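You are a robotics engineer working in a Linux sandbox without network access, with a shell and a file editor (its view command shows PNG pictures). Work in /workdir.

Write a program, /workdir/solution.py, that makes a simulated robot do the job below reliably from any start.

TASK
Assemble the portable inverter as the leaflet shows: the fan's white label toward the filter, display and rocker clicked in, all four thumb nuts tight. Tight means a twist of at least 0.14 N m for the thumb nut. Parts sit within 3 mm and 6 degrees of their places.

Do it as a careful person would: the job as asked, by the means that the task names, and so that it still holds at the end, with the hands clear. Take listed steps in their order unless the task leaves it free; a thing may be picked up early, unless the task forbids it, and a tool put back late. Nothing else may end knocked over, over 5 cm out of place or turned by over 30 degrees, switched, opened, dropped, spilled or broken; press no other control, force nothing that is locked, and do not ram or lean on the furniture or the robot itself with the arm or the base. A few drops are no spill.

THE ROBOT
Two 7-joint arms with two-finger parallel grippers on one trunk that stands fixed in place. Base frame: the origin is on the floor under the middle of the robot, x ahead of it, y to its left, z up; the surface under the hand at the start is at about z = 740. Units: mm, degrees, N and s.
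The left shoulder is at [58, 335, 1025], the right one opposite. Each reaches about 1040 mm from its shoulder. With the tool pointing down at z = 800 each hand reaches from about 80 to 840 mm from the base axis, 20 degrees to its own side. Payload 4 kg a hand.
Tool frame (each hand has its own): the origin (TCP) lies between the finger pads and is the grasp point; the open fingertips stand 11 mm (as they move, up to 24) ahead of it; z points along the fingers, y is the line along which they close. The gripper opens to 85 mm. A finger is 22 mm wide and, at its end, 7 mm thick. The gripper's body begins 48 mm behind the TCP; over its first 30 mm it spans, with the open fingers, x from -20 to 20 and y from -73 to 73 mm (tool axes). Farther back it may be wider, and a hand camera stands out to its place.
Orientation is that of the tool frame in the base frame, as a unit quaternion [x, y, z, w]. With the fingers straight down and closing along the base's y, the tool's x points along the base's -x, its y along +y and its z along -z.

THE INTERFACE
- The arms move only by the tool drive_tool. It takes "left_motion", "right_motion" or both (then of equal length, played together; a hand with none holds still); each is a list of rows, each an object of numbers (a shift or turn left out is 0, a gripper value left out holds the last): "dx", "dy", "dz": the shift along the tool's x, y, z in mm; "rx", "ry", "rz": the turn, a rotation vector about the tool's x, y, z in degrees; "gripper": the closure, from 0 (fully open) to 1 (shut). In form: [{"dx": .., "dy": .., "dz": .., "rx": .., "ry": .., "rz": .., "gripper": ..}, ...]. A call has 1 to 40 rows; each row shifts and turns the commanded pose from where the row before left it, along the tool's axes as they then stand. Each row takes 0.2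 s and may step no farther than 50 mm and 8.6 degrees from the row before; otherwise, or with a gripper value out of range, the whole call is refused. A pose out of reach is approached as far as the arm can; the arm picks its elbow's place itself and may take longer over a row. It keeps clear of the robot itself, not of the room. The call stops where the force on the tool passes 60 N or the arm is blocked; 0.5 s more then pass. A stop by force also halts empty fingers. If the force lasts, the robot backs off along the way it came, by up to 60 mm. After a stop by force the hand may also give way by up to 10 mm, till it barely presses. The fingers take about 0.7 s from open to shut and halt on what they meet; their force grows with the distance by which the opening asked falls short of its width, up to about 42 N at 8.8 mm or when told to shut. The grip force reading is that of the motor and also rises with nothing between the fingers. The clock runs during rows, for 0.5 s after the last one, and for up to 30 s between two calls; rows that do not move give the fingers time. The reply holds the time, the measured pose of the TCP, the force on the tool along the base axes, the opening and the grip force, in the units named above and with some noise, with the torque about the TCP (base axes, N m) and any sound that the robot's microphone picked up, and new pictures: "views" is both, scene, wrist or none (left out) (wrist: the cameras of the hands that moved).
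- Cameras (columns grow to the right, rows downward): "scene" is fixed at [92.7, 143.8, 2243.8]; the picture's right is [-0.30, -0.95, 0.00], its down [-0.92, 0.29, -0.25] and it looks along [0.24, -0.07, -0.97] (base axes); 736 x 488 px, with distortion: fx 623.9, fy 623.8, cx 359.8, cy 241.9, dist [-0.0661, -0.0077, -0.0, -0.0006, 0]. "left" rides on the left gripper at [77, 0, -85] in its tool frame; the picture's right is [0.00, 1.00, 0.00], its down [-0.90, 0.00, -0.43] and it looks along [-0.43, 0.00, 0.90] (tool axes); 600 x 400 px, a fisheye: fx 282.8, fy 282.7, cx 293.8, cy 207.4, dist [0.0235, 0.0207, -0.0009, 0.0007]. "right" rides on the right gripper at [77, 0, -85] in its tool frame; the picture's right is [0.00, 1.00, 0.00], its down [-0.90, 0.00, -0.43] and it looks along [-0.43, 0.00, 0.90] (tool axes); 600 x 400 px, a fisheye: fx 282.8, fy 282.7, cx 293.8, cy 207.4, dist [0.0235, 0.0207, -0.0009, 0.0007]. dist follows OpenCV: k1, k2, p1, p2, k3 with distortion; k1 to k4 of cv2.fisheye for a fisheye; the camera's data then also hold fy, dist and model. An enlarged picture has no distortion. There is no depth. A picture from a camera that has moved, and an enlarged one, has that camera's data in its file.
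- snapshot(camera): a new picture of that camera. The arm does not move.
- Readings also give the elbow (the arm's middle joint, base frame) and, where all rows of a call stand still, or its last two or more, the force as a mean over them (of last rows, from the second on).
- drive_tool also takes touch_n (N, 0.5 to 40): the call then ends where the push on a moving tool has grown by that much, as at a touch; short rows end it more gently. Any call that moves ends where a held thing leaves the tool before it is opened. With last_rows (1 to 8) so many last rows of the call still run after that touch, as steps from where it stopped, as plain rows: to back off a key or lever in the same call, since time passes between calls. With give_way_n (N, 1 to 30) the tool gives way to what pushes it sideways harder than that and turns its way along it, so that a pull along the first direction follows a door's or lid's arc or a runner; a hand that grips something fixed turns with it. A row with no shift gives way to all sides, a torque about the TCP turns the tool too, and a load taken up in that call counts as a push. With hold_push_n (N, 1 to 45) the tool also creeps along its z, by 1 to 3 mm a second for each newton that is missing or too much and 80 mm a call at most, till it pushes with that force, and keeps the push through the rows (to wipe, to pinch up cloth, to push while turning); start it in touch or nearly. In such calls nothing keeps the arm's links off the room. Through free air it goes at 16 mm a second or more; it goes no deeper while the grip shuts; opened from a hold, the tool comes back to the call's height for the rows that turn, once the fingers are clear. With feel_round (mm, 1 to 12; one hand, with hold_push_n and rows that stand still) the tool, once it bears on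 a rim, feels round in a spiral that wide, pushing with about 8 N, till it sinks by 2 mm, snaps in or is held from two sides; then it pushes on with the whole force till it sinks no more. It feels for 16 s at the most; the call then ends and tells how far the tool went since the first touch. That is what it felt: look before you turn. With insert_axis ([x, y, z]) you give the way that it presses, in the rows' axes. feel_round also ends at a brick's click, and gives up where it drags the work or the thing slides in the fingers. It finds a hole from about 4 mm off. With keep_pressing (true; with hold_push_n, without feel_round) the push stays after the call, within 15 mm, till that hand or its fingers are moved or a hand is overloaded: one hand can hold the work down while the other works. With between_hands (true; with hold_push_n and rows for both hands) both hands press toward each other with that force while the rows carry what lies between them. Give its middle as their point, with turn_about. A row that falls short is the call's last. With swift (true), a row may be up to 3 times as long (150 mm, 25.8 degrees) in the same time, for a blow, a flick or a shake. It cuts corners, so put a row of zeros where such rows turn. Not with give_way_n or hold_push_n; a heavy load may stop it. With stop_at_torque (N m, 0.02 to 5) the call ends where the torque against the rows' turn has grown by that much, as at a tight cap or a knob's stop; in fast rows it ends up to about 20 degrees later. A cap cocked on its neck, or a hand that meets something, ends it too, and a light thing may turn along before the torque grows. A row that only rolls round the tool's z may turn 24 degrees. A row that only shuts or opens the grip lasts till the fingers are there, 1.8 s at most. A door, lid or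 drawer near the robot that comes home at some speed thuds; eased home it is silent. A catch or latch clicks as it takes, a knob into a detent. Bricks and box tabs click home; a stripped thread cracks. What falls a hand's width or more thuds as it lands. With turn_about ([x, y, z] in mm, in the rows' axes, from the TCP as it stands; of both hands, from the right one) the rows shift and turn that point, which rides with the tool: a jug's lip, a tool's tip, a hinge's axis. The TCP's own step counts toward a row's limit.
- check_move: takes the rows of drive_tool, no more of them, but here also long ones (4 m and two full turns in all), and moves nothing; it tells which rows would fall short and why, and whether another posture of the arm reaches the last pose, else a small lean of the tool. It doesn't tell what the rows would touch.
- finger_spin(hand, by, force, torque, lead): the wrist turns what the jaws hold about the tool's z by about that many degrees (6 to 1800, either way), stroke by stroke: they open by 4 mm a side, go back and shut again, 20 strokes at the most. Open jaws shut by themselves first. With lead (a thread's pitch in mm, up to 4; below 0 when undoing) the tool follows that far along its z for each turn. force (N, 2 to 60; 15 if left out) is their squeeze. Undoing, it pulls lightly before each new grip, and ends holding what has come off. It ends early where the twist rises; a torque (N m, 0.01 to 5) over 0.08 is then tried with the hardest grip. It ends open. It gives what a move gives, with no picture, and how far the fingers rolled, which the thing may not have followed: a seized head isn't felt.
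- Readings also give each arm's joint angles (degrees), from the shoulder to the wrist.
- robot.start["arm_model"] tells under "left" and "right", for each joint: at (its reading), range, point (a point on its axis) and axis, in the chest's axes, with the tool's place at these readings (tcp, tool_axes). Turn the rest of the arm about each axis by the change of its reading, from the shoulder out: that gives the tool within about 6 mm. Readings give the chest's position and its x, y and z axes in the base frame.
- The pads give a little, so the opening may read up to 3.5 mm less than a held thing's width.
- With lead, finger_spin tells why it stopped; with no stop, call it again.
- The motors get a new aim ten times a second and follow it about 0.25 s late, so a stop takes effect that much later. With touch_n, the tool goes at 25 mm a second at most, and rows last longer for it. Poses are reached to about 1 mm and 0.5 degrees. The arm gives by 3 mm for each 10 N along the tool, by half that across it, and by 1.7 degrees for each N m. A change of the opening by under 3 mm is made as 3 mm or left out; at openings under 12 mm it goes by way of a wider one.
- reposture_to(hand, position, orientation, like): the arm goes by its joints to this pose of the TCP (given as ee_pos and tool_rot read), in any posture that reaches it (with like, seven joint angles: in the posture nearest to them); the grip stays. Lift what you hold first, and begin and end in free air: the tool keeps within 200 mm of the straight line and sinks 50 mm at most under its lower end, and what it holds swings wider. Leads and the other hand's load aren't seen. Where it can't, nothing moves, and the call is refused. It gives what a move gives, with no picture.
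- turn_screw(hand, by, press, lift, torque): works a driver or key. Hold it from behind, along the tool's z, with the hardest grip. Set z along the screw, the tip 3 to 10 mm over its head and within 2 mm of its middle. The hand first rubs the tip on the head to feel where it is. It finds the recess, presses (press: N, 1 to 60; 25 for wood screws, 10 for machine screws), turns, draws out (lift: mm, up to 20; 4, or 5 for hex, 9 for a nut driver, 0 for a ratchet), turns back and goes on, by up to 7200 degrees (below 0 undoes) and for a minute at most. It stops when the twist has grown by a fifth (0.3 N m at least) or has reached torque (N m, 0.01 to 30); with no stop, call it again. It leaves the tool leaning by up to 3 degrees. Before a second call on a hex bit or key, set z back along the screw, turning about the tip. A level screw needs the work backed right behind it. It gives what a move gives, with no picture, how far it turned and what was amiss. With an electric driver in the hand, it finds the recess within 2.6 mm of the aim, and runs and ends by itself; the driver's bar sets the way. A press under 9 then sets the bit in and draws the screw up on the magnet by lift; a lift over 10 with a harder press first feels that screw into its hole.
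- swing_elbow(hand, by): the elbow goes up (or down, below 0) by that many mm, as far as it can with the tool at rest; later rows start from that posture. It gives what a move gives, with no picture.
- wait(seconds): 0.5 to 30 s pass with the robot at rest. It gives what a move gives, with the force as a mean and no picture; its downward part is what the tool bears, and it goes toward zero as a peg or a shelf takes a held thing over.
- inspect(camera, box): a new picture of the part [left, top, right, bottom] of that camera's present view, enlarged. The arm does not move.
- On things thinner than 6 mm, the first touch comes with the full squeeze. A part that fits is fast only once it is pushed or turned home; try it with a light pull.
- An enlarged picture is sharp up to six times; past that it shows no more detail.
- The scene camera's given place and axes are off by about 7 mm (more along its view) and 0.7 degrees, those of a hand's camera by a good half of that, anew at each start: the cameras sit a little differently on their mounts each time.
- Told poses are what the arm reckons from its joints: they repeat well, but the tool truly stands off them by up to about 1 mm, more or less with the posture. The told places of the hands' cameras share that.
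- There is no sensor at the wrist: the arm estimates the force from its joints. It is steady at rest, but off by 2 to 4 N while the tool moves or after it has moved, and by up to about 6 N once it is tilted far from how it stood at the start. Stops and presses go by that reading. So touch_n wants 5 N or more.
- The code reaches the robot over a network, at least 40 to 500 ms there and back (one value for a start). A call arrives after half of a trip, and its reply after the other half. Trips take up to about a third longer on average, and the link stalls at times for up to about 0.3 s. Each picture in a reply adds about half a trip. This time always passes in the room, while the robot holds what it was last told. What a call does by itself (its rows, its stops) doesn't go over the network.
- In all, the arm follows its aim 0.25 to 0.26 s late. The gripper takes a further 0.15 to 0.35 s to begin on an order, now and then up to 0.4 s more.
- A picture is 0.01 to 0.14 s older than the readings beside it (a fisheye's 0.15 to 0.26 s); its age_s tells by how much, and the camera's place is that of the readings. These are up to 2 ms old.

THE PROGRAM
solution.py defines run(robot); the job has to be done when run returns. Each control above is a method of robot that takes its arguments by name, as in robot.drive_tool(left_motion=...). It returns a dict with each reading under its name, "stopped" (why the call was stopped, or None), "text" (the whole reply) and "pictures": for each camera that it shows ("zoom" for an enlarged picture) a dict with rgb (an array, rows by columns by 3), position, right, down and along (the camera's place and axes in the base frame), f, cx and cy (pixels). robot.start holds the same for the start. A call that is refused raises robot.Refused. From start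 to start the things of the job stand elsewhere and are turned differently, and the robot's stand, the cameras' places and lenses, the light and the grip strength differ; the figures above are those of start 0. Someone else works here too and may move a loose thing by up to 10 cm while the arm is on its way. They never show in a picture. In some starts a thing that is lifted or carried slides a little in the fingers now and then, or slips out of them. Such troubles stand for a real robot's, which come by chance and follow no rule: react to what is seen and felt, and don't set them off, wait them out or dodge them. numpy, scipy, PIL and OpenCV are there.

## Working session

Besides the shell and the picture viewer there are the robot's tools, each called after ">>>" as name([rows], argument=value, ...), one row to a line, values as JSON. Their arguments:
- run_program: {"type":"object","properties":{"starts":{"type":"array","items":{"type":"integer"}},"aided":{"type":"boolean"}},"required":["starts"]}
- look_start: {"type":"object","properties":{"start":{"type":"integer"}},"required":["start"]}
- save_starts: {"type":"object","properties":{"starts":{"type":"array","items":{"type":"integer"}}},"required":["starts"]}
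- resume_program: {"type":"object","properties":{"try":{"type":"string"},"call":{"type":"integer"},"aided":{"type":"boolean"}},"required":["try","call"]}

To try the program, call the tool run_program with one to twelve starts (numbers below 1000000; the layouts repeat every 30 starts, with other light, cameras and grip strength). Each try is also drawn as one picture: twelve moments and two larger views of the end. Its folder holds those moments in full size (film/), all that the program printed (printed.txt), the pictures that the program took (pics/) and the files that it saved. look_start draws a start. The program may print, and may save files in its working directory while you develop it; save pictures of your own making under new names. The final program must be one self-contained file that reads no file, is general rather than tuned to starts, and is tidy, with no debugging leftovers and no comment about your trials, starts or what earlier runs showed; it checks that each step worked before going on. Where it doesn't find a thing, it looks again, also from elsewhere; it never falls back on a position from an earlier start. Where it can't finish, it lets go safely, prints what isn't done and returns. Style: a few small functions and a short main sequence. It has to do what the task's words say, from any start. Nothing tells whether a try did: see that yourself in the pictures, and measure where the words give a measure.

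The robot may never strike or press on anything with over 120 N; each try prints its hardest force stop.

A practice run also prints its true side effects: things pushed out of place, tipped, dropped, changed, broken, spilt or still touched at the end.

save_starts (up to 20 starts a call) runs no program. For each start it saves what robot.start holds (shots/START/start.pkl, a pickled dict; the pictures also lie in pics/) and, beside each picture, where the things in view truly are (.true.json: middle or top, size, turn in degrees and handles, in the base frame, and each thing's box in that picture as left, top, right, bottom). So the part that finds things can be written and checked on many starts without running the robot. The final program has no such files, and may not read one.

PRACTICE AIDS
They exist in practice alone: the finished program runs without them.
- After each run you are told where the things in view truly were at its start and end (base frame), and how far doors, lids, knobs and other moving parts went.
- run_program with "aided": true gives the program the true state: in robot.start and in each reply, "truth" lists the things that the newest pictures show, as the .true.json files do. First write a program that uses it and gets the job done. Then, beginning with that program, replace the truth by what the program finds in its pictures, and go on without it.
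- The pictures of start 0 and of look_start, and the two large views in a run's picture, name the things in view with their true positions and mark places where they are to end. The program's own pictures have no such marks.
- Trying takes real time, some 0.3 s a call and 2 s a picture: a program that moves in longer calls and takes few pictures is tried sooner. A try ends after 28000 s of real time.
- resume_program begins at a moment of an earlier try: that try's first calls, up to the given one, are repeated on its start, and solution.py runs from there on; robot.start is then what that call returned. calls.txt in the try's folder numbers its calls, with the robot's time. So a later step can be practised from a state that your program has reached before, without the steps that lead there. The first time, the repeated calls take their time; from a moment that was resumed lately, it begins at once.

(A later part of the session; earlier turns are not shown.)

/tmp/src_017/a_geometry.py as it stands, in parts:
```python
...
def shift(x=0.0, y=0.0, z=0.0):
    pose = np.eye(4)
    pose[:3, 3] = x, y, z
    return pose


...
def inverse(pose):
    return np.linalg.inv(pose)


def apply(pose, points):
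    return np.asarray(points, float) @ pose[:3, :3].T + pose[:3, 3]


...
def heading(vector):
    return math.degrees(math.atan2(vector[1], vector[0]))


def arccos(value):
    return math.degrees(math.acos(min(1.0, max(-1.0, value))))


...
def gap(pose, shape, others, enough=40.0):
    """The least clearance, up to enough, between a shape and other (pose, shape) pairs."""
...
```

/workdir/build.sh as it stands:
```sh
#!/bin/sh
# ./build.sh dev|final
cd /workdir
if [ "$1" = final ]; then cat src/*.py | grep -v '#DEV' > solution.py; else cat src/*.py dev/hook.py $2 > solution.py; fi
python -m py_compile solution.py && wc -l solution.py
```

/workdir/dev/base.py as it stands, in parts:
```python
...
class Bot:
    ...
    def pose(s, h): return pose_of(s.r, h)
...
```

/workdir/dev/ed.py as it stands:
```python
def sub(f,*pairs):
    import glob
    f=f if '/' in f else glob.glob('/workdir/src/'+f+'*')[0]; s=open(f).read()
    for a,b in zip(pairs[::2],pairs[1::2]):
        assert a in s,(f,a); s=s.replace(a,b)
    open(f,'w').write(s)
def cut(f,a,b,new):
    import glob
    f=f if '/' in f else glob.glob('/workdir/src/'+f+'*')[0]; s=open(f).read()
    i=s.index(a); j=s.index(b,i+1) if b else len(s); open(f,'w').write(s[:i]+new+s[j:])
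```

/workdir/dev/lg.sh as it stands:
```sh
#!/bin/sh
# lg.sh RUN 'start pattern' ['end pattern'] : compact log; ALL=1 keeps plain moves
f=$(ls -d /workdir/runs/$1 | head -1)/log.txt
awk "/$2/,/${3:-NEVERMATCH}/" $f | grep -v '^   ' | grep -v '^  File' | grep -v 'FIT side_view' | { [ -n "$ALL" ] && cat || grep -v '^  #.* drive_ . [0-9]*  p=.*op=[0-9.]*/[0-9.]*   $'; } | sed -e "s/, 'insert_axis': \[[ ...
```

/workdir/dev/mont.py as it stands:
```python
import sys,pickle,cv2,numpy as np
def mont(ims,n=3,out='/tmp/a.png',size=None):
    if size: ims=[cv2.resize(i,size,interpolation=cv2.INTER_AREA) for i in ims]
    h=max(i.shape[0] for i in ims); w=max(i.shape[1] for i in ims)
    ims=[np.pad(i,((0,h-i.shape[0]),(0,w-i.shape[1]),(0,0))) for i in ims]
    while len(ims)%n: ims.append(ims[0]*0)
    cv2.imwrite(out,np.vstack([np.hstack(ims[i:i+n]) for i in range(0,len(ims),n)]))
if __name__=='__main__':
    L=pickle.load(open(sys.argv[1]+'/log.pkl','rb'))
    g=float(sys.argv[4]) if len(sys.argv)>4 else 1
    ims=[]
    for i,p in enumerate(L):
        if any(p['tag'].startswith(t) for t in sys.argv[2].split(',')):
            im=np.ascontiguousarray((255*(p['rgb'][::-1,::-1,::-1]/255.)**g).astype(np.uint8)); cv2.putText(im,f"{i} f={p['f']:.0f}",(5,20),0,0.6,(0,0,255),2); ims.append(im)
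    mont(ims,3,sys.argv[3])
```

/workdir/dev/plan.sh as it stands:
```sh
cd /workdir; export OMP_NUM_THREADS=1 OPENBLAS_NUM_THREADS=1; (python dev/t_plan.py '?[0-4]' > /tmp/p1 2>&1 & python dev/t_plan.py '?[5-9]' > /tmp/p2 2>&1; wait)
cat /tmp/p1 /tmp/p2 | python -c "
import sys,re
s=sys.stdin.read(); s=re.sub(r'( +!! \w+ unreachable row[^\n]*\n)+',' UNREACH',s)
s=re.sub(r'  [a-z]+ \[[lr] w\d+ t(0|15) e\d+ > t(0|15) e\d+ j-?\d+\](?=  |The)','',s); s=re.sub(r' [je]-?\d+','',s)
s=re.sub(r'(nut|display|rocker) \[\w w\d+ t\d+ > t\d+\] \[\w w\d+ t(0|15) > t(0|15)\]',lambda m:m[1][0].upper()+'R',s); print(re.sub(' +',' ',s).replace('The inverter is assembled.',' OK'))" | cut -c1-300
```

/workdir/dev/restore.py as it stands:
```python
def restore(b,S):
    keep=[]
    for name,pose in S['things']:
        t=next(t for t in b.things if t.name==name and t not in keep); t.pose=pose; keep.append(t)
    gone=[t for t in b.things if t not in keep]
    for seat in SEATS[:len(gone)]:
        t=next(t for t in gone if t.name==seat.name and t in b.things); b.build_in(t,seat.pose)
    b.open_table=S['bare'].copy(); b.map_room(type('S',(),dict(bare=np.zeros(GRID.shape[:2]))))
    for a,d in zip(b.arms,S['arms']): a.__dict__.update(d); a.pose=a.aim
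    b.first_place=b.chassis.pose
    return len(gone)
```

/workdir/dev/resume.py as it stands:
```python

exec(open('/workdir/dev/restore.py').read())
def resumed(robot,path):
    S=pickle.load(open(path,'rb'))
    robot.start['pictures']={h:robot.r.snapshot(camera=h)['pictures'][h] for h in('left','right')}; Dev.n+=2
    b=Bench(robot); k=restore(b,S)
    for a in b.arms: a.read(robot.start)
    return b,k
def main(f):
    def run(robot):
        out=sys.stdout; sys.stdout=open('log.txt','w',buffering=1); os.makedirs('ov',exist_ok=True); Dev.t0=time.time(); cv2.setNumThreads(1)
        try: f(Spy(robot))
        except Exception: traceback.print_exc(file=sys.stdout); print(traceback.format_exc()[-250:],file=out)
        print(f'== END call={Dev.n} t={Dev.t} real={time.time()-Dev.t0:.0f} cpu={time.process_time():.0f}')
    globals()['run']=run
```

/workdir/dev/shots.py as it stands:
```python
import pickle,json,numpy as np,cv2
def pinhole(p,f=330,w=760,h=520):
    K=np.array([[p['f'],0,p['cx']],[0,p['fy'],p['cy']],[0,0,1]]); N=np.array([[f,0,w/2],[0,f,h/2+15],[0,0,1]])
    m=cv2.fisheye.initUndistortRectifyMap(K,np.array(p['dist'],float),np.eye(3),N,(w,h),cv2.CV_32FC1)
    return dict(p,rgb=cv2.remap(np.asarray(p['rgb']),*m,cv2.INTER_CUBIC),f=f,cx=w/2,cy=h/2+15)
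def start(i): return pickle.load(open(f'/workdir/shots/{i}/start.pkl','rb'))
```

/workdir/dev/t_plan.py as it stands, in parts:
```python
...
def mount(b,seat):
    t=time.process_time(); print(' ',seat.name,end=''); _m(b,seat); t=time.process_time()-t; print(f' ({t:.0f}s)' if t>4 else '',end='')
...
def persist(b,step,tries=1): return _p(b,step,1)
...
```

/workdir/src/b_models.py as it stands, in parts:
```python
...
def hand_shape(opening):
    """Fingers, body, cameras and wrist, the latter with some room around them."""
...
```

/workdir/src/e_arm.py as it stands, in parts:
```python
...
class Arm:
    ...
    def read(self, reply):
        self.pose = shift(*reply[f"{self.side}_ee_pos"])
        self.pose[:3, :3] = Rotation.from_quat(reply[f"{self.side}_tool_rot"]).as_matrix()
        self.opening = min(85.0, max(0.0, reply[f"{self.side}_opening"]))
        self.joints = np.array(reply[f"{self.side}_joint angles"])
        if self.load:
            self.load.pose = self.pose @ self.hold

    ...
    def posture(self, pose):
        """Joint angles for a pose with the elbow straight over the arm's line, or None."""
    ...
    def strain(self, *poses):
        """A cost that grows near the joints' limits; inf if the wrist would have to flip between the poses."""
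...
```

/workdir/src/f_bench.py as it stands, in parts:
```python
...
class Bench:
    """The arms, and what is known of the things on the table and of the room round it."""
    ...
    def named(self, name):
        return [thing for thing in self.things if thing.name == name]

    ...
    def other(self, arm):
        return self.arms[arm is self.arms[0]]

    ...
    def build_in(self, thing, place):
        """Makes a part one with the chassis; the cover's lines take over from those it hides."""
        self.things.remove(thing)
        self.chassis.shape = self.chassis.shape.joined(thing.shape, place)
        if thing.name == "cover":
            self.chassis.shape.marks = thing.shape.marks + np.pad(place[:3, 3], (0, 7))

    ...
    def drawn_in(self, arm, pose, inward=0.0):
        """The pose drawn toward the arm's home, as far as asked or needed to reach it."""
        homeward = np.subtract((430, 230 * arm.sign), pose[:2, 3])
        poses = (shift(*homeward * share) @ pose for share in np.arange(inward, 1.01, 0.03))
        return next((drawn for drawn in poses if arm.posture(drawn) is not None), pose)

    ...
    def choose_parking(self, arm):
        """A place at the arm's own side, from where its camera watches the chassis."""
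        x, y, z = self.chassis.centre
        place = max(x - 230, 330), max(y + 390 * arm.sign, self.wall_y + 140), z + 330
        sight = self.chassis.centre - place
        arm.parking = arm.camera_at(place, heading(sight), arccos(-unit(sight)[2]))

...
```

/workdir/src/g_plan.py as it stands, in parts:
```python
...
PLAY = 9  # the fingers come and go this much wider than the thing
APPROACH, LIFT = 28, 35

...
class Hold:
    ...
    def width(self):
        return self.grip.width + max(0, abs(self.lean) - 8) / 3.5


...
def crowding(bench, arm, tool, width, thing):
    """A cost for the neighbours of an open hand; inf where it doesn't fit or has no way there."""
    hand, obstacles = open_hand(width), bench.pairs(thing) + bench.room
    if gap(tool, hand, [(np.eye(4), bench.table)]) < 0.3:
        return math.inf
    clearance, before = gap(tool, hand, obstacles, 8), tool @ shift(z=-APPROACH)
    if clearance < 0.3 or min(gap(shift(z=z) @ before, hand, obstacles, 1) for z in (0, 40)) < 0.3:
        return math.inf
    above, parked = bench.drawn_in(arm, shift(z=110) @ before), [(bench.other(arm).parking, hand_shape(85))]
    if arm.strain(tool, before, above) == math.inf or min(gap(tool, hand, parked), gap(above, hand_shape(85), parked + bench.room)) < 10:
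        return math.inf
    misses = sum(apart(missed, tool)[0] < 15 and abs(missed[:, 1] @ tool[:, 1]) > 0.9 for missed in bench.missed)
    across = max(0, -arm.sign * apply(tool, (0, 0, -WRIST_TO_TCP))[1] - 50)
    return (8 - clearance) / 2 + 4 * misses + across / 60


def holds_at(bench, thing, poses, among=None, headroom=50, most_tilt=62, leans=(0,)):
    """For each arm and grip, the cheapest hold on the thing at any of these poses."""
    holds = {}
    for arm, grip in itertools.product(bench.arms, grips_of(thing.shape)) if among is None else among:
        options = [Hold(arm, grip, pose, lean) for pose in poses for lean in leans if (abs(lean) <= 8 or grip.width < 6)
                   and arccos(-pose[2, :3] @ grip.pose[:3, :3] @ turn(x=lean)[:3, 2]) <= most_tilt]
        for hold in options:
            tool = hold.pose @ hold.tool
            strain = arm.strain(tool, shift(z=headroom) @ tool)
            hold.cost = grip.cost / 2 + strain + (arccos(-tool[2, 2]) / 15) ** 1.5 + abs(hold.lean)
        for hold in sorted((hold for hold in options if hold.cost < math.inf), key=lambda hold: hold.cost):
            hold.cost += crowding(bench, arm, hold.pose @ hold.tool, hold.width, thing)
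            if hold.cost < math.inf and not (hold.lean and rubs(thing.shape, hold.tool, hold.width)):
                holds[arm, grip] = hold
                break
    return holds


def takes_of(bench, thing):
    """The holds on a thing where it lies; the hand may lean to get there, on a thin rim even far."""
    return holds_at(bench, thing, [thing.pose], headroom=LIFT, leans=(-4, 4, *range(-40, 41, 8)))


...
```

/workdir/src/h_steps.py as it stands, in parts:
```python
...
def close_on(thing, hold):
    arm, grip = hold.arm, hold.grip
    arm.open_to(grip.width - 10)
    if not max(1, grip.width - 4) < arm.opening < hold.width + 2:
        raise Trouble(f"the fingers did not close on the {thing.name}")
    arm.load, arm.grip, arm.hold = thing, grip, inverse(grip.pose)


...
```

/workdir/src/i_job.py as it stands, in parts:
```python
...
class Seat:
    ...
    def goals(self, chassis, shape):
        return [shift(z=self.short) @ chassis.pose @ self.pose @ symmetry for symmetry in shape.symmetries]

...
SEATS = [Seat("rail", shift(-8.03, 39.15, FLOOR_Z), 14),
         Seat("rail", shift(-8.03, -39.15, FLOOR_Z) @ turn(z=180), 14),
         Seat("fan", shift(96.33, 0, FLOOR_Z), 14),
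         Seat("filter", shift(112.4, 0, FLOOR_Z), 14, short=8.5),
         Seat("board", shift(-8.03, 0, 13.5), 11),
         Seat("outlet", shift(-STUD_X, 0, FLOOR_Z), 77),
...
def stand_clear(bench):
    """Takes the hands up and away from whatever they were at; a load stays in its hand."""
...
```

```bash
cd /workdir && cat > dev/t_takes.py <<'EOF'
exec(open('/workdir/dev/lib.py').read())
def bench_at(L,name):
    b=Bench(FakeRobot); restore(b,pickle.load(open(f'/workdir/dev/states/L{L}.pkl','rb')))
    for a in b.arms: b.choose_parking(a)
    for s in SEATS:
        if s.name==name: break
        b.build_in(b.named(s.name)[0],s.pose)
    return b,s
if __name__=='__main__':
  for L in sys.argv[2:]:
    b,s=bench_at(L,sys.argv[1]); t=b.named(s.name)[0]; t0=time.time()
    T=takes_of(b,t); G=holds_at(b,t,s.goals(b.chassis,t.shape),**s.limits)
    print(L,t.centre,'z heading',heading(t.pose[:,2]),'parks',[a.parking[:3,3] for a in b.arms],'wall',b.wall_y,len(T),len(G),round(time.time()-t0,1))
    for k,h in sorted(T.items(),key=lambda x:x[1].cost)[:14]:
        tool=h.pose@h.tool
        print('  ',h.arm.side,h.lean,apply(h.grip.pose,(0,0,17)).round(),h.grip.pose[:3,2],'cost',round(h.cost),'tilt',round(arccos(-tool[2,2])),'from',round(heading(-tool[:,2])),h.arm.posture(tool).round(),k in G)
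EOF
export OMP_NUM_THREADS=1 OPENBLAS_NUM_THREADS=1; python dev/t_takes.py louvre 06 17 26
```

```text
06 [ 422.12 -332.97  745.66] z heading -131.41975768848533 parks [array([ 376.58, -245.6 , 1076.75]), array([ 375.88,  338.87, 1075.08])] wall -528.0 6 34 0.5
   left -40 [  0. -40.  69.] [0. 1. 0.] cost 51 tilt 52 from 123 [ 68.  57.   0. 100. -18. -29.  75.] False
   left 40 [  0. -40.  69.] [0. 1. 0.] cost 51 tilt 52 from 123 [  68.   57.    0.  100.  -18.  -29. -105.] False
   right -40 [  0. -43.  68.] [0.   0.97 0.26] cost 54 tilt 56 from 110 [ 50.  56.  -0. 125.  61.  56. 111.] False
   right 40 [  0. -43.  68.] [0.   0.97 0.26] cost 54 tilt 56 from 110 [ 50.  56.  -0. 125.  61.  56. -69.] False
   left -40 [  0. -43.  68.] [0.   0.97 0.26] cost 55 tilt 56 from 110 [ 61.  59.   0. 103.  12. -39.  63.] False
   left 40 [  0. -43.  68.] [0.   0.97 0.26] cost 55 tilt 56 from 110 [  61.   59.    0.  103.   12.  -39. -117.] False
17 [ 411.58 -183.71  744.99] z heading -159.3266928389189 parks [array([ 373.76, -193.07, 1074.58]), array([ 373.36,  390.61, 1074.55])] wall -477.0 15 14 0.5
   right -32 [  0. -45.  72.] [ 0.    0.87 -0.5 ] cost 42 tilt 51 from 128 [ 68.  53.  -0. 114.  53.  58. 124.] False
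   left -32 [  0. -45.  72.] [ 0.    0.87 -0.5 ] cost 42 tilt 51 from 128 [ 62.  52.   0. 130. -10. -53.  69.] False
   right 32 [  0. -45.  72.] [ 0.    0.87 -0.5 ] cost 42 tilt 51 from 128 [ 68.  53.  -0. 114.  53.  58. -56.] False
   left 32 [  0. -45.  72.] [ 0.    0.87 -0.5 ] cost 42 tilt 51 from 128 [  62.   52.    0.  130.  -10.  -53. -111.] False
   right 32 [  0. -43.  70.] [ 0.    0.97 -0.26] cost 44 tilt 56 from 114 [ 64.  59.  -0. 101.  42.  70. -52.] False
   right -32 [  0. -43.  70.] [ 0.    0.97 -0.26] cost 44 tilt 56 from 114 [ 64.  59.  -0. 101.  42.  70. 128.] False
   right -40 [ 0. -6. 75.] [ 0.    0.71 -0.71] cost 44 tilt 39 from 140 [ 59.  43.  -0. 132.  75.  40. 119.] False
   right 40 [ 0. -6. 75.] [ 0.    0.71 -0.71] cost 44 tilt 39 from 140 [ 59.  43.  -0. 132.  75.  40. -61.] False
   left 40 [ 0. -6. 75.] [ 0.    0.71 -0.71] cost 48 tilt 39 from 140 [ 67.  47.   0. 112. 129.  22.  95.] False
   right 40 [  0. -46.  76.] [ 0.    0.71 -0.71] cost 48 tilt 39 from 140 [ 64.  44.  -0. 127.  66.  42. -55.] False
   right -40 [  0. -46.  76.] [ 0.    0.71 -0.71] cost 48 tilt 39 from 140 [ 64.  44.  -0. 127.  66.  42. 125.] False
   left -40 [  0. -43.  70.] [ 0.    0.97 -0.26] cost 50 tilt 48 from 110 [ 48.  50.   0. 126.  24. -45.  64.] False
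   right -40 [  0. -40.  69.] [0. 1. 0.] cost 51 tilt 53 from 96 [ 57.  60.  -0.  91.  31.  77. 132.] False
   left 40 [  0. -43.  70.] [ 0.    0.97 -0.26] cost 52 tilt 48 from 110 [  48.   50.    0.  126.   24.  -45. -116.] False
26 [ 617.32 -281.85  746.74] z heading -89.93884603004172 parks [array([ 478.34, -149.87, 1077.59]), array([ 477.95,  443.45, 1077.73])] wall -477.0 4 26 0.6
   left -32 [  0. -43.  70.] [ 0.    0.97 -0.26] cost 50 tilt 54 from -172 [ 69.  87.   0.  19.  57.  70. -20.] False
   left 32 [  0. -43.  70.] [ 0.    0.97 -0.26] cost 52 tilt 54 from -172 [ 69.  87.   0.  19.  57.  70. 160.] False
   right -40 [  0. -45.  66.] [0.   0.87 0.5 ] cost 53 tilt 55 from 142 [ 32.  55.  -0. 123. 109.  55. 105.] False
   right 40 [  0. -45.  66.] [0.   0.87 0.5 ] cost 53 tilt 55 from 142 [ 32.  55.  -0. 123. 109.  55. -75.] False
```

```bash
cd /workdir && cat > /tmp/e.py <<'EOF'
exec(open('/workdir/dev/ed.py').read())
cut('g','    above, parked = bench.drawn_in','    misses =','''    above, parked = [bench.drawn_in(arm, shift(z=z) @ before) for z in (110, 170)], (bench.other(arm).parking, hand_shape(85))
    if arm.strain(tool, before, above[0]) == math.inf or min(gap(pose, hand_shape(85), [parked, *bench.room]) for pose in above) < 10:
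        return math.inf
''')
EOF
python /tmp/e.py && export OMP_NUM_THREADS=1 OPENBLAS_NUM_THREADS=1 && python dev/t_takes.py louvre 06 17 26 && sh dev/plan.sh
```

```text
06 [ 422.12 -332.97  745.66] z heading -131.41975768848533 parks [array([ 376.58, -245.6 , 1076.75]), array([ 375.88,  338.87, 1075.08])] wall -528.0 2 34 0.6
   right -40 [  0. -43.  68.] [0.   0.97 0.26] cost 54 tilt 56 from 110 [ 50.  56.  -0. 125.  61.  56. 111.] False
   right 40 [  0. -43.  68.] [0.   0.97 0.26] cost 54 tilt 56 from 110 [ 50.  56.  -0. 125.  61.  56. -69.] False
17 [ 411.58 -183.71  744.99] z heading -159.3266928389189 parks [array([ 373.76, -193.07, 1074.58]), array([ 373.36,  390.61, 1074.55])] wall -477.0 14 14 0.6
   right -32 [  0. -45.  72.] [ 0.    0.87 -0.5 ] cost 42 tilt 51 from 128 [ 68.  53.  -0. 114.  53.  58. 124.] False
   left -32 [  0. -45.  72.] [ 0.    0.87 -0.5 ] cost 42 tilt 51 from 128 [ 62.  52.   0. 130. -10. -53.  69.] False
   right 32 [  0. -45.  72.] [ 0.    0.87 -0.5 ] cost 42 tilt 51 from 128 [ 68.  53.  -0. 114.  53.  58. -56.] False
   left 32 [  0. -45.  72.] [ 0.    0.87 -0.5 ] cost 42 tilt 51 from 128 [  62.   52.    0.  130.  -10.  -53. -111.] False
   right 32 [  0. -43.  70.] [ 0.    0.97 -0.26] cost 44 tilt 56 from 114 [ 64.  59.  -0. 101.  42.  70. -52.] False
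   right -32 [  0. -43.  70.] [ 0.    0.97 -0.26] cost 44 tilt 56 from 114 [ 64.  59.  -0. 101.  42.  70. 128.] False
   right -40 [ 0. -6. 75.] [ 0.    0.71 -0.71] cost 44 tilt 39 from 140 [ 59.  43.  -0. 132.  75.  40. 119.] False
   right 40 [ 0. -6. 75.] [ 0.    0.71 -0.71] cost 44 tilt 39 from 140 [ 59.  43.  -0. 132.  75.  40. -61.] False
   right 40 [  0. -46.  76.] [ 0.    0.71 -0.71] cost 48 tilt 39 from 140 [ 64.  44.  -0. 127.  66.  42. -55.] False
   right -40 [  0. -46.  76.] [ 0.    0.71 -0.71] cost 48 tilt 39 from 140 [ 64.  44.  -0. 127.  66.  42. 125.] False
   left -40 [  0. -43.  70.] [ 0.    0.97 -0.26] cost 50 tilt 48 from 110 [ 48.  50.   0. 126.  24. -45.  64.] False
   right -40 [  0. -40.  69.] [0. 1. 0.] cost 51 tilt 53 from 96 [ 57.  60.  -0.  91.  31.  77. 132.] False
   left 40 [  0. -43.  70.] [ 0.    0.97 -0.26] cost 52 tilt 48 from 110 [  48.   50.    0.  126.   24.  -45. -116.] False
   left -40 [  0. -40.  69.] [0. 1. 0.] cost 54 tilt 53 from 96 [  39.   54.    0.  122. -132.   50. -118.] False
26 [ 617.32 -281.85  746.74] z heading -89.93884603004172 parks [array([ 478.34, -149.87, 1077.59]), array([ 477.95,  443.45, 1077.73])] wall -477.0 2 26 0.6
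   right -40 [  0. -45.  66.] [0.   0.87 0.5 ] cost 53 tilt 55 from 142 [ 32.  55.  -0. 123. 109.  55. 105.] False
   right 40 [  0. -45.  66.] [0.   0.87 0.5 ] cost 53 tilt 55 from 142 [ 32.  55.  -0. 123. 109.  55. -75.] False
L00 louvre [r w14 t1 > t0] [l w58 t45 > t45] RR NR OK
L01 louvre [r w58 t4 > t0] [l w58 t45 > t45] DR RR NR OK
L02 louvre [r w14 t39 > t45] OK
L03 louvre [r w58 t38 > t45] OK
L04 louvre [r w58 t1 > t0] [r w58 t30 > t60] NR OK
L10 louvre [r w58 t0 [l w2 t53 > t42 air] > t15] rocker [r w32 t4 > t0] OK
L11 louvre [r w58 t5 [l w2 t49 > t42 air] > t0] DR NR NR OK
L12 rail [r w16 t30 > t30] louvre [r w58 t30 > t60] cover [l w16 t30 > t30] [l w16 t0 > t0] NR OK
L13 louvre [r w14 t31 > t60] cover [l w22 t15 > t15] [l w16 t0 > t0] DR NR OK
L14 louvre [r w14 t29 > t60] DR NR NR OK
L20 louvre [r w58 t36 > t60] DR NR NR OK
L21 rail [l w14 t0 > t0] [l w16 t0 > t0] outlet [r w2 t30 > t30] louvreTrouble: the louvre is not in sight
Not done: louvre, cover, display, rocker, nut, nut, nut, nut
L22 rail [l w14 t0 > t0] [l w16 t0 > t0] louvre [r w14 t1 > t0] [r w58 t45 > t45] DR RR NR NR NR OK
L23 rail [r w14 t0 > t0] [l w16 t0 > t0] louvre [r w58 t30 > t60] DR NR NR NR OK
L24 louvre [r w58 t15 [l w2 t47 > t60 air] > t0] NR OK
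L05 rail [l w14 t0 > t0] [l w16 t0 > t0] louvre [r w58 t1 > t0] [r w58 t30 > t60] NR NR OK
L06 louvre LEAN -40 [ 0. -43. 68.] [0. 0.97 0.26] 54 [r w2 t56 [l w2 t56 > t52 air] > t0] nut [r w22 t4 > t0] NR OK
L07 louvre [r w58 t7 [l w2 t49 > t42 air] > t0] DR RR NR NR OK
L08 rail [l w14 t0 > t0] [l w16 t0 > t0] louvre [l w14 t44 > t45] RR NR NR OK
L09 louvre [l w14 t45 > t45] RR NR OK
L15 louvre [r w14 t38 > t45] display [l w32 t4 > t0] NR NR OK
L16 louvre [l w58 t29 > t60] NR OK
L17 louvre LEAN 32 [ 0. -45. 72.] [ 0. 0.87 -0.5 ] 42 [r w2 t51 [l w2 t40 > t43 air] > t15] DR NR nutTrouble: the nut is not in sight
Not done: nut
L18 louvre [r w58 t1 > t0] [l w58 t45 > t45] RR NR OK
L19 louvre [r w58 t30 > t60] NR OK
L25 louvre [r w58 t0 > t0] [r w58 t30 > t60] OK
L26 rail [l w16 t16 > t15] louvre LEAN -40 [ 0. -45. 66.] [0. 0.87 0.5 ] 53 [r w2 t55 [l w2 t78 > t43 air] > t0] DR NR OK
L27 louvre [r w58 t4 > t0] [l w58 t45 > t45] NR OK
L28 louvre [r w58 t45 > t45] NR OK
L29 louvre [r w58 t1 > t0] [r w58 t30 > t60] NR OK
```

```bash
cd /workdir && cat > /tmp/r.py <<'EOF'
exec(open('/workdir/dev/resume.py').read())
@main
def _(robot):
    b,k=resumed(robot,'/workdir/runs/018_start186/state_321.pkl')
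    persist(b,lambda:mount(b,SEATS[k]),tries=1); stand_clear(b)
EOF
./build.sh dev /tmp/r.py; grep -n "^32[01]" runs/018_start186/calls.txt | cut -c1-100
```

```text
1924 solution.py
320:320 463.3 s wait
321:321 463.3 s inspect
```

>>> resume_program(try="018_start186", call=321)

```text
start 186: the program ran to its end; ended at 471 s after 5 calls; force stops 0; side effects: none; picture: runs/021_start186/film.png
truly, at the start (base frame, mm): inverter chassis middle [514.0, 46.0, 786.0], turned -95.0 degrees; board rail middle [412.0, 48.0, 749.0], turned 83.0 degrees; board rail middle [353.0, 40.0, 749.0], turned 80.0 degrees; tested circuit board middle [372.0, 300.0, 764.0], turned -3.0 degrees; case fan middle [447.0, -169.0, 770.0], turned -56.0 degrees; air filter middle [600.0, -205.0, 777.0], turned -99.0 degrees; louvred end plate middle [423.0, -333.0, 744.0], turned -131.0 degrees; outlet end plate middle [607.0, -154.0, 785.0], turned -99.0 degrees; inverter cover middle [643.0, 392.0, 795.0], turned -14.0 degrees; thumb nut middle [320.0, -213.0, 746.0], turned 167.0 degrees; thumb nut middle [335.0, -91.0, 746.0], turned -123.0 degrees; thumb nut middle [389.0, -397.0, 746.0], turned 131.0 degrees; thumb nut middle [394.0, -226.0, 746.0], turned -44.0 degrees; display module middle [577.0, -339.0, 749.0], turned 100.0 degrees; power rocker middle [648.0, 30.0, 751.0], turned -158.0 degrees; plate stand middle [600.0, -205.0, 758.0], turned -99.0 degrees
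truly, at the end (base frame, mm): inverter chassis middle [514.0, 46.0, 786.0], turned -95.0 degrees; board rail middle [554.0, 50.0, 755.0], turned -95.0 degrees; board rail middle [476.0, 56.0, 755.0], turned 85.0 degrees; tested circuit board middle [515.0, 53.0, 778.0], turned 175.0 degrees; case fan middle [506.0, -50.0, 776.0], turned -16.0 degrees; air filter middle [505.0, -66.0, 776.0], turned -95.0 degrees; louvred end plate middle [423.0, -333.0, 744.0], turned -131.0 degrees; outlet end plate middle [524.0, 161.0, 784.0], turned -95.0 degrees; inverter cover middle [643.0, 392.0, 795.0], turned -14.0 degrees; thumb nut middle [320.0, -213.0, 746.0], turned 167.0 degrees; thumb nut middle [335.0, -91.0, 746.0], turned -123.0 degrees; thumb nut middle [389.0, -397.0, 746.0], turned 131.0 degrees; thumb nut middle [394.0, -226.0, 746.0], turned -44.0 degrees; display module middle [577.0, -339.0, 749.0], turned 100.0 degrees; power rocker middle [648.0, 30.0, 751.0], turned -158.0 degrees; plate stand middle [600.0, -205.0, 758.0], turned -99.0 degrees
```

```bash
cd /workdir && cat runs/021_start186/log.txt | cut -c1-250
```

```text
== STEP 6 louvre call=2 t=0 real=2 cpu=1
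Trouble: no hand gets at the louvre and its place
WHERE persist > mount > fetch
  #3 t=465.4 drive_ r 2  p=[523.7, 164.7, 899.1] F=[0.9, 1.1, 0.4] op=60.1/0.0   
  #4 t=469.5 repost r   p=[376.1, -245.4, 1074.3] F=[0.1, 2.2, 0.4] op=60.1/0.1 [ -6  -6   4 113 -28  67 -96]  
  #5 t=470.9 drive_ r 1  p=[376.1, -245.3, 1074.2] F=[0.1, 2.2, 0.4] op=85.1/0.0   
== END call=5 t=470.9 real=8 cpu=2
```

```bash
cd /workdir && cat > /tmp/e.py <<'EOF'
exec(open('/workdir/dev/ed.py').read())
sub('g','return self.grip.width + max(0, abs(self.lean) - 8) / 3.5','return self.grip.width + 12 * math.tan(math.radians(abs(self.lean))) * (self.grip.width < THIN)',
'grip.width < 6)','grip.width < THIN)','range(-40, 41, 8)','range(-64, 65, 8)','APPROACH, LIFT = 28, 35','THIN = 6  # rims under this can be pinched at a slant\nAPPROACH, LIFT = 28, 35')
EOF
python /tmp/e.py && export OMP_NUM_THREADS=1 OPENBLAS_NUM_THREADS=1 && sed -i 's/for k,h in sorted(T.items(),key=lambda x:x\[1\].cost)\[:14\]:/for k,h in [x for x in sorted(T.items(),key=lambda x:x[1].cost) if x[0] in G][:6]+sorted(T.items(),key=lambda x:x[1].cost)[:6]:/' dev/t_takes.py && python dev/t_takes.py louvre 06 17 26
```

```text
06 [ 422.12 -332.97  745.66] z heading -131.41975768848533 parks [array([ 376.58, -245.6 , 1076.75]), array([ 375.88,  338.87, 1075.08])] wall -528.0 25 34 1.0
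   right -56 [ 0.  0. 69.] [ 0. -0. -1.] cost 58 tilt 15 from -129 [-17.  32.  -0. 133. -56.  17.  29.] True
   right -64 [ 0.  1. 72.] [ 0.   -0.26 -0.97] cost 65 tilt 10 from -82 [-13.  34.  -0. 123. -19.  28.   2.] True
   right -64 [ 0.  3. 74.] [ 0.   -0.5  -0.87] cost 65 tilt 14 from -58 [-14.  37.  -0. 116. -16.  39.  13.] True
   right -64 [ 0. -1. 72.] [ 0.    0.26 -0.97] cost 67 tilt 9 from -174 [ -5.  30.  -0. 134. -12.   8. -38.] True
   right 64 [ 0. -1. 72.] [ 0.    0.26 -0.97] cost 67 tilt 9 from -174 [ -5.  30.  -0. 134. -12.   8. 142.] True
   right -40 [  0. -43.  68.] [0.   0.97 0.26] cost 54 tilt 56 from 110 [ 50.  56.  -0. 125.  61.  56. 111.] False
   right 40 [  0. -43.  68.] [0.   0.97 0.26] cost 54 tilt 56 from 110 [ 50.  56.  -0. 125.  61.  56. -69.] False
   right -56 [ 0.  0. 69.] [ 0. -0. -1.] cost 58 tilt 15 from -129 [-17.  32.  -0. 133. -56.  17.  29.] True
   right -48 [ 0. 43. 68.] [ 0.   -0.97  0.26] cost 59 tilt 50 from -10 [ -9.  69.  -0.  62.  -1. 100.  65.] False
   right -48 [  0. -45.  66.] [0.   0.87 0.5 ] cost 59 tilt 53 from 94 [ 42.  54.  -0. 115.  47.  60. 121.] False
   right 48 [  0. -45.  66.] [0.   0.87 0.5 ] cost 59 tilt 53 from 94 [ 42.  54.  -0. 115.  47.  60. -59.] False
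17 [ 411.58 -183.71  744.99] z heading -159.3266928389189 parks [array([ 373.76, -193.07, 1074.58]), array([ 373.36,  390.61, 1074.55])] wall -477.0 48 14 1.0
   right -56 [ 0.  3. 74.] [ 0.   -0.5  -0.87] cost 61 tilt 20 from -105 [  5.  33.  -0. 134. -73.  19.  24.] True
   right -56 [ 0.  6. 75.] [ 0.   -0.71 -0.71] cost 62 tilt 24 from -85 [ -0.  36.  -0. 128. -54.  30.  23.] True
   right 64 [ 0.  1. 72.] [ 0.   -0.26 -0.97] cost 67 tilt 9 from -117 [ 17.  31.  -0. 131. -29.  14. 136.] True
   right -64 [ 0.  1. 72.] [ 0.   -0.26 -0.97] cost 67 tilt 9 from -117 [ 17.  31.  -0. 131. -29.  14. -44.] True
   right 64 [ 0.  3. 74.] [ 0.   -0.5  -0.87] cost 70 tilt 13 from -89 [ 11.  33.  -0. 128. -37.  21. 163.] True
   right -32 [  0. -45.  72.] [ 0.    0.87 -0.5 ] cost 42 tilt 51 from 128 [ 68.  53.  -0. 114.  53.  58. 124.] False
   left -32 [  0. -45.  72.] [ 0.    0.87 -0.5 ] cost 42 tilt 51 from 128 [ 62.  52.   0. 130. -10. -53.  69.] False
   right 32 [  0. -45.  72.] [ 0.    0.87 -0.5 ] cost 42 tilt 51 from 128 [ 68.  53.  -0. 114.  53.  58. -56.] False
   left 32 [  0. -45.  72.] [ 0.    0.87 -0.5 ] cost 42 tilt 51 from 128 [  62.   52.    0.  130.  -10.  -53. -111.] False
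   right 32 [  0. -43.  70.] [ 0.    0.97 -0.26] cost 44 tilt 56 from 114 [ 64.  59.  -0. 101.  42.  70. -52.] False
   right -32 [  0. -43.  70.] [ 0.    0.97 -0.26] cost 44 tilt 56 from 114 [ 64.  59.  -0. 101.  42.  70. 128.] False
26 [ 617.32 -281.85  746.74] z heading -89.93884603004172 parks [array([ 478.34, -149.87, 1077.59]), array([ 477.95,  443.45, 1077.73])] wall -477.0 29 26 1.0
   right -64 [ 0.  0. 69.] [ 0. -0. -1.] cost 65 tilt 15 from -84 [ -6.  52.  -0.  79. -18.  53.  17.] True
   right -64 [ 0. -3. 74.] [ 0.    0.5  -0.87] cost 65 tilt 16 from -135 [ -5.  45.  -0.  96. -24.  31.  -3.] True
   right -64 [ 0. -6. 75.] [ 0.    0.71 -0.71] cost 66 tilt 18 from -156 [ -3.  43.  -0. 103. -25.  19. -18.] True
   right 64 [ 0. -6. 75.] [ 0.    0.71 -0.71] cost 68 tilt 18 from -156 [ -3.  43.  -0. 103. -25.  19. 162.] True
   right -40 [  0. -45.  66.] [0.   0.87 0.5 ] cost 53 tilt 55 from 142 [ 32.  55.  -0. 123. 109.  55. 105.] False
   right 40 [  0. -45.  66.] [0.   0.87 0.5 ] cost 53 tilt 55 from 142 [ 32.  55.  -0. 123. 109.  55. -75.] False
   right -48 [  0. -43.  68.] [0.   0.97 0.26] cost 60 tilt 45 from 153 [ 22.  48.  -0. 128. 127.  42. 111.] False
   right 48 [  0. -43.  68.] [0.   0.97 0.26] cost 60 tilt 45 from 153 [ 22.  48.  -0. 128. 127.  42. -69.] False
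   right -56 [  0. -45.  41.] [ 0.    0.71 -0.71] cost 62 tilt 26 from -149 [ -4.  41.  -0. 117. -89.  14.  47.] False
   right -64 [ 0.  0. 69.] [ 0. -0. -1.] cost 65 tilt 15 from -84 [ -6.  52.  -0.  79. -18.  53.  17.] True
```

```bash
cd /workdir && ./build.sh dev /tmp/r.py
```

```text
1925 solution.py
```

>>> resume_program(try="018_start186", call=321)

```text
start 186: the program ran to its end; ended at 519 s after 42 calls; force stops 0; side effects: none; picture: runs/022_start186/film.png
truly, at the start (base frame, mm): inverter chassis middle [514.0, 46.0, 786.0], turned -95.0 degrees; board rail middle [412.0, 48.0, 749.0], turned 83.0 degrees; board rail middle [353.0, 40.0, 749.0], turned 80.0 degrees; tested circuit board middle [372.0, 300.0, 764.0], turned -3.0 degrees; case fan middle [447.0, -169.0, 770.0], turned -56.0 degrees; air filter middle [600.0, -205.0, 777.0], turned -99.0 degrees; louvred end plate middle [423.0, -333.0, 744.0], turned -131.0 degrees; outlet end plate middle [607.0, -154.0, 785.0], turned -99.0 degrees; inverter cover middle [643.0, 392.0, 795.0], turned -14.0 degrees; thumb nut middle [320.0, -213.0, 746.0], turned 167.0 degrees; thumb nut middle [335.0, -91.0, 746.0], turned -123.0 degrees; thumb nut middle [389.0, -397.0, 746.0], turned 131.0 degrees; thumb nut middle [394.0, -226.0, 746.0], turned -44.0 degrees; display module middle [577.0, -339.0, 749.0], turned 100.0 degrees; power rocker middle [648.0, 30.0, 751.0], turned -158.0 degrees; plate stand middle [600.0, -205.0, 758.0], turned -99.0 degrees
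truly, at the end (base frame, mm): inverter chassis middle [514.0, 46.0, 786.0], turned -95.0 degrees; board rail middle [554.0, 50.0, 755.0], turned -95.0 degrees; board rail middle [476.0, 56.0, 755.0], turned 85.0 degrees; tested circuit board middle [515.0, 53.0, 778.0], turned 175.0 degrees; case fan middle [506.0, -50.0, 776.0], turned 36.0 degrees; air filter middle [505.0, -66.0, 776.0], turned -95.0 degrees; louvred end plate middle [504.0, -82.0, 784.0], turned -95.0 degrees; outlet end plate middle [524.0, 161.0, 784.0], turned -95.0 degrees; inverter cover middle [643.0, 392.0, 795.0], turned -14.0 degrees; thumb nut middle [320.0, -213.0, 746.0], turned 167.0 degrees; thumb nut middle [335.0, -91.0, 746.0], turned -123.0 degrees; thumb nut middle [389.0, -397.0, 746.0], turned 131.0 degrees; thumb nut middle [394.0, -226.0, 746.0], turned -44.0 degrees; display module middle [577.0, -339.0, 749.0], turned 100.0 degrees; power rocker middle [648.0, 30.0, 751.0], turned -158.0 degrees; plate stand middle [600.0, -205.0, 758.0], turned -99.0 degrees
```

```bash
cd /workdir && ALL=1 dev/lg.sh '022*' STEP | head -60
```

```text
== STEP 6 louvre call=2 t=0 real=1 cpu=1
TAKE louvre right w=2.5 tilt=16 cost=58.6 lean=-56 grip=[ 0. 0. 86.14 127.28 127.28 -0. ]
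 #3 t=465.7 drive_ r 2 p=[523.7, 164.5, 898.9] F=[0.4, 0.6, 0.7] op=60.1/0.1 
 #4 t=470.4 repost r p=[397.0, -361.3, 908.2] F=[0.4, 0.6, 0.7] op=60.1/0.1 [-16 11 3 126 -24 39 -4] 
 FIT refit louvre v[6] s=0.77 c=0.99 n=[206] d=[ 1.51 -0.06 -0.24 -0.14 0.24 -0.39]
 #7 t=473.3 drive_ r 1 p=[397.2, -361.0, 908.1] F=[-0.2, 0.9, 0.9] op=29.3/0.0 
 #8 t=475.1 drive_ r 6 p=[396.6, -361.0, 804.2] F=[-0.3, 1.4, 0.7] op=29.3/0.0 
 FIT refit louvre v[10] s=0.83 c=0.94 n=[188] d=[-0.32 0.19 0.69 -0.04 -0.21 0.04]
 #11 t=477.3 drive_ r 1 p=[397.1, -361.6, 802.4] F=[1.1, 2.3, -0.2] op=29.3/0.0 
 #12 t=479.3 drive_ r 7 T8.0 p=[401.9, -356.5, 778.1] F=[0.0, 1.3, 1.2] op=29.3/0.0 
 #13 t=480.7 drive_ r 1 p=[402.9, -355.8, 782.1] F=[0.0, 2.2, 8.9] op=14.3/35.4 
 #14 t=482.2 drive_ r 5 p=[401.9, -356.2, 815.7] F=[-1.0, 0.7, 5.2] op=4.8/32.7 
 #15 t=484.2 drive_ r 7 p=[402.4, -356.9, 963.6] F=[0.5, 1.0, -0.4] op=2.4/29.1 
 #16 t=487.0 repost r p=[504.7, -72.8, 966.4] F=[0.7, -0.1, -0.5] op=2.4/30.3 [ 29 31 -1 79 1 70 -35] 
 FIT refit chassis v[18] s=0.77 c=0.81 n=[426] d=[-0.11 -1.02 -0. 0. 0. -0.14]
 FIT refit louvre v[20, 22] s=0.77 c=0.87 n=[49, 192] d=[-0.04 -0.48 -5.2 -0.3 0.03 0.19]
 #23 t=492.7 drive_ r 3 p=[502.7, -73.4, 937.9] F=[0.7, 0.9, -0.2] op=2.4/29.8 
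 #24 t=494.3 drive_ r 5 T8.0 p=[503.2, -73.2, 917.8] F=[0.9, 0.9, -0.4] op=2.4/30.2 
 FIT refit chassis v[26] s=0.80 c=0.83 n=[164] d=[ 0.05 0.22 -0. 0. 0. 0. ]
 FIT refit louvre v[26, 28] s=0.73 c=0.92 n=[48, 192] d=[ 0.22 0.05 -0.22 0.08 -0.29 -0.12]
 #29 t=498.4 drive_ r 1 T8.0 p=[503.3, -73.1, 918.2] F=[1.0, 0.9, -0.4] op=2.4/30.0 
 #30 t=500.4 drive_ r 7 T10 p=[503.5, -73.0, 908.1] F=[1.2, 0.5, -0.6] op=2.4/30.5 
 #31 t=504.1 drive_ r 16 T10 p=[503.6, -73.4, 846.8] F=[0.1, 0.4, 0.1] op=2.4/30.0 
 #32 t=506.3 drive_ r 8 T10 p=[504.1, -73.1, 837.7] F=[0.5, 0.0, 3.3] op=2.4/29.8 
HEIGHT louvre True [-0.3 0.32 0.39 -0.12 0.08 0.05] hold [ 0.36 -0.59 -5.47 -0.23 -0.27 0.07]
 #33 t=507.5 drive_ r 1 p=[504.0, -73.1, 836.0] F=[0.9, 0.7, 0.9] op=10.8/0.1 
 #34 t=508.7 drive_ r 3 p=[504.5, -72.7, 864.7] F=[0.5, -0.1, 0.0] op=10.8/0.0 
 #35 t=510.1 drive_ r 1 p=[504.4, -72.7, 864.4] F=[0.3, 0.0, 0.1] op=60.1/0.1 
 FIT refit louvre v[37, 39] s=0.68 c=0.93 n=[65, 32] d=[ 1.11 0.08 -0.38 0.16 -0.85 0.21]
ERROR louvre -1.40 -2.14
 #40 t=514.0 drive_ r 2 p=[504.3, -73.0, 899.8] F=[0.4, -0.6, 0.7] op=60.1/0.0 
 #41 t=517.8 repost r p=[376.3, -245.6, 1074.8] F=[0.9, 1.6, 0.8] op=60.1/0.1 [-10 -6 0 113 -28 68 -96] 
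 #42 t=519.0 drive_ r 1 p=[376.5, -245.4, 1074.5] F=[0.8, 1.4, 0.4] op=85.1/0.0 
== END call=42 t=519.0 real=70 cpu=5
```

```bash
cd /workdir && python - <<'EOF'
exec(open('/workdir/dev/ed.py').read())
sub('h','''    arm.load, arm.grip, arm.hold = thing, grip, inverse(grip.pose)
''','''    drawn_out = 11 * (1 - math.cos(math.radians(hold.lean)))  # as it swings into line
    arm.load, arm.grip, arm.hold = thing, grip, shift(z=drawn_out) @ inverse(grip.pose)
''')
EOF
sed -i 's#018_start186/state_321#018_start206/state_291#' /tmp/r.py; ./build.sh dev /tmp/r.py
```

```text
1926 solution.py
```

>>> resume_program(try="018_start206", call=291)

```text
start 206: the program ran to its end; ended at 546 s after 22 calls; force stops 0; side effects: none; picture: runs/023_start206/film.png
truly, at the start (base frame, mm): inverter chassis middle [653.0, 146.0, 786.0], turned -99.0 degrees; board rail middle [767.0, 65.0, 749.0], turned 84.0 degrees; board rail middle [482.0, 201.0, 749.0], turned -150.0 degrees; tested circuit board middle [513.0, 429.0, 764.0], turned -33.0 degrees; case fan middle [610.0, -47.0, 770.0], turned -90.0 degrees; air filter middle [661.0, -197.0, 777.0], turned -111.0 degrees; louvred end plate middle [618.0, -281.0, 747.0], turned -90.0 degrees; outlet end plate middle [679.0, -149.0, 785.0], turned -111.0 degrees; inverter cover middle [694.0, 439.0, 795.0], turned -83.0 degrees; thumb nut middle [544.0, -79.0, 746.0], turned 61.0 degrees; thumb nut middle [471.0, -28.0, 746.0], turned -156.0 degrees; thumb nut middle [632.0, -375.0, 746.0], turned 97.0 degrees; thumb nut middle [541.0, -244.0, 746.0], turned -38.0 degrees; display module middle [525.0, -405.0, 749.0], turned -125.0 degrees; power rocker middle [531.0, 43.0, 751.0], turned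 1.0 degrees; plate stand middle [661.0, -197.0, 758.0], turned -111.0 degrees
truly, at the end (base frame, mm): inverter chassis middle [653.0, 146.0, 786.0], turned -99.0 degrees; board rail middle [694.0, 148.0, 755.0], turned -99.0 degrees; board rail middle [616.0, 160.0, 755.0], turned 82.0 degrees; tested circuit board middle [655.0, 154.0, 778.0], turned 171.0 degrees; case fan middle [639.0, 51.0, 776.0], turned -70.0 degrees; air filter middle [637.0, 34.0, 776.0], turned -99.0 degrees; louvred end plate middle [617.0, -271.0, 749.0], turned -85.0 degrees; outlet end plate middle [671.0, 261.0, 784.0], turned -99.0 degrees; inverter cover middle [694.0, 439.0, 795.0], turned -83.0 degrees; thumb nut middle [544.0, -79.0, 746.0], turned 61.0 degrees; thumb nut middle [471.0, -28.0, 746.0], turned -156.0 degrees; thumb nut middle [632.0, -375.0, 746.0], turned 97.0 degrees; thumb nut middle [541.0, -244.0, 746.0], turned -38.0 degrees; display module middle [525.0, -405.0, 749.0], turned -125.0 degrees; power rocker middle [531.0, 43.0, 751.0], turned 1.0 degrees; plate stand middle [659.0, -195.0, 758.0], turned -113.0 degrees
```

```bash
cd /workdir && ALL=1 dev/lg.sh '023*' STEP | head -24;  python dev/sum.py '023*'
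```

```text
== STEP 6 louvre call=2 t=0 real=2 cpu=1
TAKE louvre right w=2.5 tilt=15 cost=65.0 lean=-64 grip=[ 0. 0. 86.14 127.28 127.28 -0. ]
 #3 t=503.3 drive_ l 2 p=[658.4, 267.8, 900.4] F=[-0.2, 0.8, 0.2] op=60.0/0.1 
 #4 t=508.3 repost l p=[478.7, 444.6, 1077.3] F=[1.4, 0.3, 0.4] op=60.0/0.1 [-35 16 1 89 -29 79 -79] 
 #5 t=509.6 drive_ l 1 p=[478.8, 444.4, 1077.2] F=[1.5, 0.3, 0.4] op=85.2/0.0 
 #6 t=517.1 repost r p=[571.1, -297.5, 903.5] F=[-1.7, 0.2, -0.8] op=85.2/0.1 [ -6 36 -1 86 -16 61 14] 
 #7 t=518.4 drive_ r 3 p=[617.6, -320.3, 903.8] F=[-2.2, 0.5, -1.8] op=85.2/0.0 
 FIT refit louvre v[9] s=0.83 c=0.97 n=[202] d=[ 0.33 -0.16 -0.23 -0.02 -0.09 -0.04]
 #10 t=522.0 drive_ r 1 p=[617.3, -320.0, 903.8] F=[-2.3, 0.4, -2.3] op=36.5/0.0 
 #11 t=524.0 drive_ r 6 p=[617.5, -319.7, 804.4] F=[-1.0, 0.8, 0.1] op=36.5/0.1 
 FIT refit louvre v[13] s=0.81 c=0.97 n=[180] d=[ 0.09 0.03 0.09 -0.03 0.03 -0.06]
 #14 t=526.6 drive_ r 1 p=[617.3, -318.6, 802.1] F=[-1.0, 0.8, 0.4] op=36.5/0.1 
 #15 t=528.8 drive_ r 7 T8.0 p=[617.9, -312.0, 777.5] F=[-2.4, 1.9, 0.1] op=36.5/0.1 
 #16 t=530.3 drive_ r 1 p=[619.6, -315.2, 782.2] F=[-2.6, -2.3, 5.6] op=0.0/36.3 
Trouble: the fingers did not close on the louvre
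WHERE persist > mount > fetch > pick_up > take_hold > reach_for > close_on
 #17 t=532.0 drive_ r 1 p=[619.5, -315.0, 782.6] F=[-2.8, 1.4, -1.3] op=10.1/0.0 
 #18 t=533.5 drive_ r 4 p=[619.3, -322.1, 810.4] F=[-2.5, -0.5, -1.4] op=10.1/0.1 
 #19 t=535.0 drive_ r 4 p=[618.9, -322.4, 906.4] F=[-0.5, 0.1, -0.3] op=10.1/0.0 
 #20 t=536.4 drive_ r 3 p=[571.2, -299.0, 907.0] F=[-2.2, -0.3, 0.2] op=10.1/0.0 
 #21 t=543.8 repost r p=[479.6, -149.4, 1077.4] F=[-1.3, 0.8, -1.2] op=10.1/0.0 [ 11 7 3 101 -27 57 -117] 
 #22 t=545.8 drive_ r 1 p=[479.6, -149.2, 1077.5] F=[-1.3, 0.8, -1.2] op=85.2/0.0 
== END call=22 t=545.8 real=44 cpu=3
## 023_start206 L26
 | louvre@2 [r2 t15] !the fingers did not close on the louvre <take_hold>reach_for>close_on> | !== END call=22 t=545.8 real=44 cpu=3
```

```bash
cd /workdir && sed -i 's/range(-64, 65, 8)/range(-56, 57, 8)/' src/g_plan.py && ./build.sh dev /tmp/r.py
```

```text
1926 solution.py
```

>>> resume_program(try="018_start206", call=291)

```text
start 206: the program ran to its end; ended at 615 s after 67 calls; force stops 0; side effects: none; picture: runs/024_start206/film.png
truly, at the start (base frame, mm): inverter chassis middle [653.0, 146.0, 786.0], turned -99.0 degrees; board rail middle [767.0, 65.0, 749.0], turned 84.0 degrees; board rail middle [482.0, 201.0, 749.0], turned -150.0 degrees; tested circuit board middle [513.0, 429.0, 764.0], turned -33.0 degrees; case fan middle [610.0, -47.0, 770.0], turned -90.0 degrees; air filter middle [661.0, -197.0, 777.0], turned -111.0 degrees; louvred end plate middle [618.0, -281.0, 747.0], turned -90.0 degrees; outlet end plate middle [679.0, -149.0, 785.0], turned -111.0 degrees; inverter cover middle [694.0, 439.0, 795.0], turned -83.0 degrees; thumb nut middle [544.0,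 -79.0, 746.0], turned 61.0 degrees; thumb nut middle [471.0, -28.0, 746.0], turned -156.0 degrees; thumb nut middle [632.0, -375.0, 746.0], turned 97.0 degrees; thumb nut middle [541.0, -244.0, 746.0], turned -38.0 degrees; display module middle [525.0, -405.0, 749.0], turned -125.0 degrees; power rocker middle [531.0, 43.0, 751.0], turned 1.0 degrees; plate stand middle [661.0, -197.0, 758.0], turned -111.0 degrees
truly, at the end (base frame, mm): inverter chassis middle [653.0, 146.0, 786.0], turned -99.0 degrees; board rail middle [694.0, 148.0, 755.0], turned -99.0 degrees; board rail middle [616.0, 160.0, 755.0], turned 82.0 degrees; tested circuit board middle [655.0, 154.0, 778.0], turned 171.0 degrees; case fan middle [639.0, 51.0, 776.0], turned -42.0 degrees; air filter middle [637.0, 34.0, 776.0], turned -99.0 degrees; louvred end plate middle [635.0, 20.0, 784.0], turned -99.0 degrees; outlet end plate middle [671.0, 261.0, 784.0], turned -99.0 degrees; inverter cover middle [694.0, 439.0, 795.0], turned -83.0 degrees; thumb nut middle [544.0, -79.0, 746.0], turned 61.0 degrees; thumb nut middle [471.0, -28.0, 746.0], turned -156.0 degrees; thumb nut middle [632.0, -375.0, 746.0], turned 97.0 degrees; thumb nut middle [541.0, -244.0, 746.0], turned -38.0 degrees; display module middle [525.0, -405.0, 749.0], turned -125.0 degrees; power rocker middle [531.0, 43.0, 751.0], turned 1.0 degrees; plate stand middle [660.0, -198.0, 758.0], turned -111.0 degrees
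```

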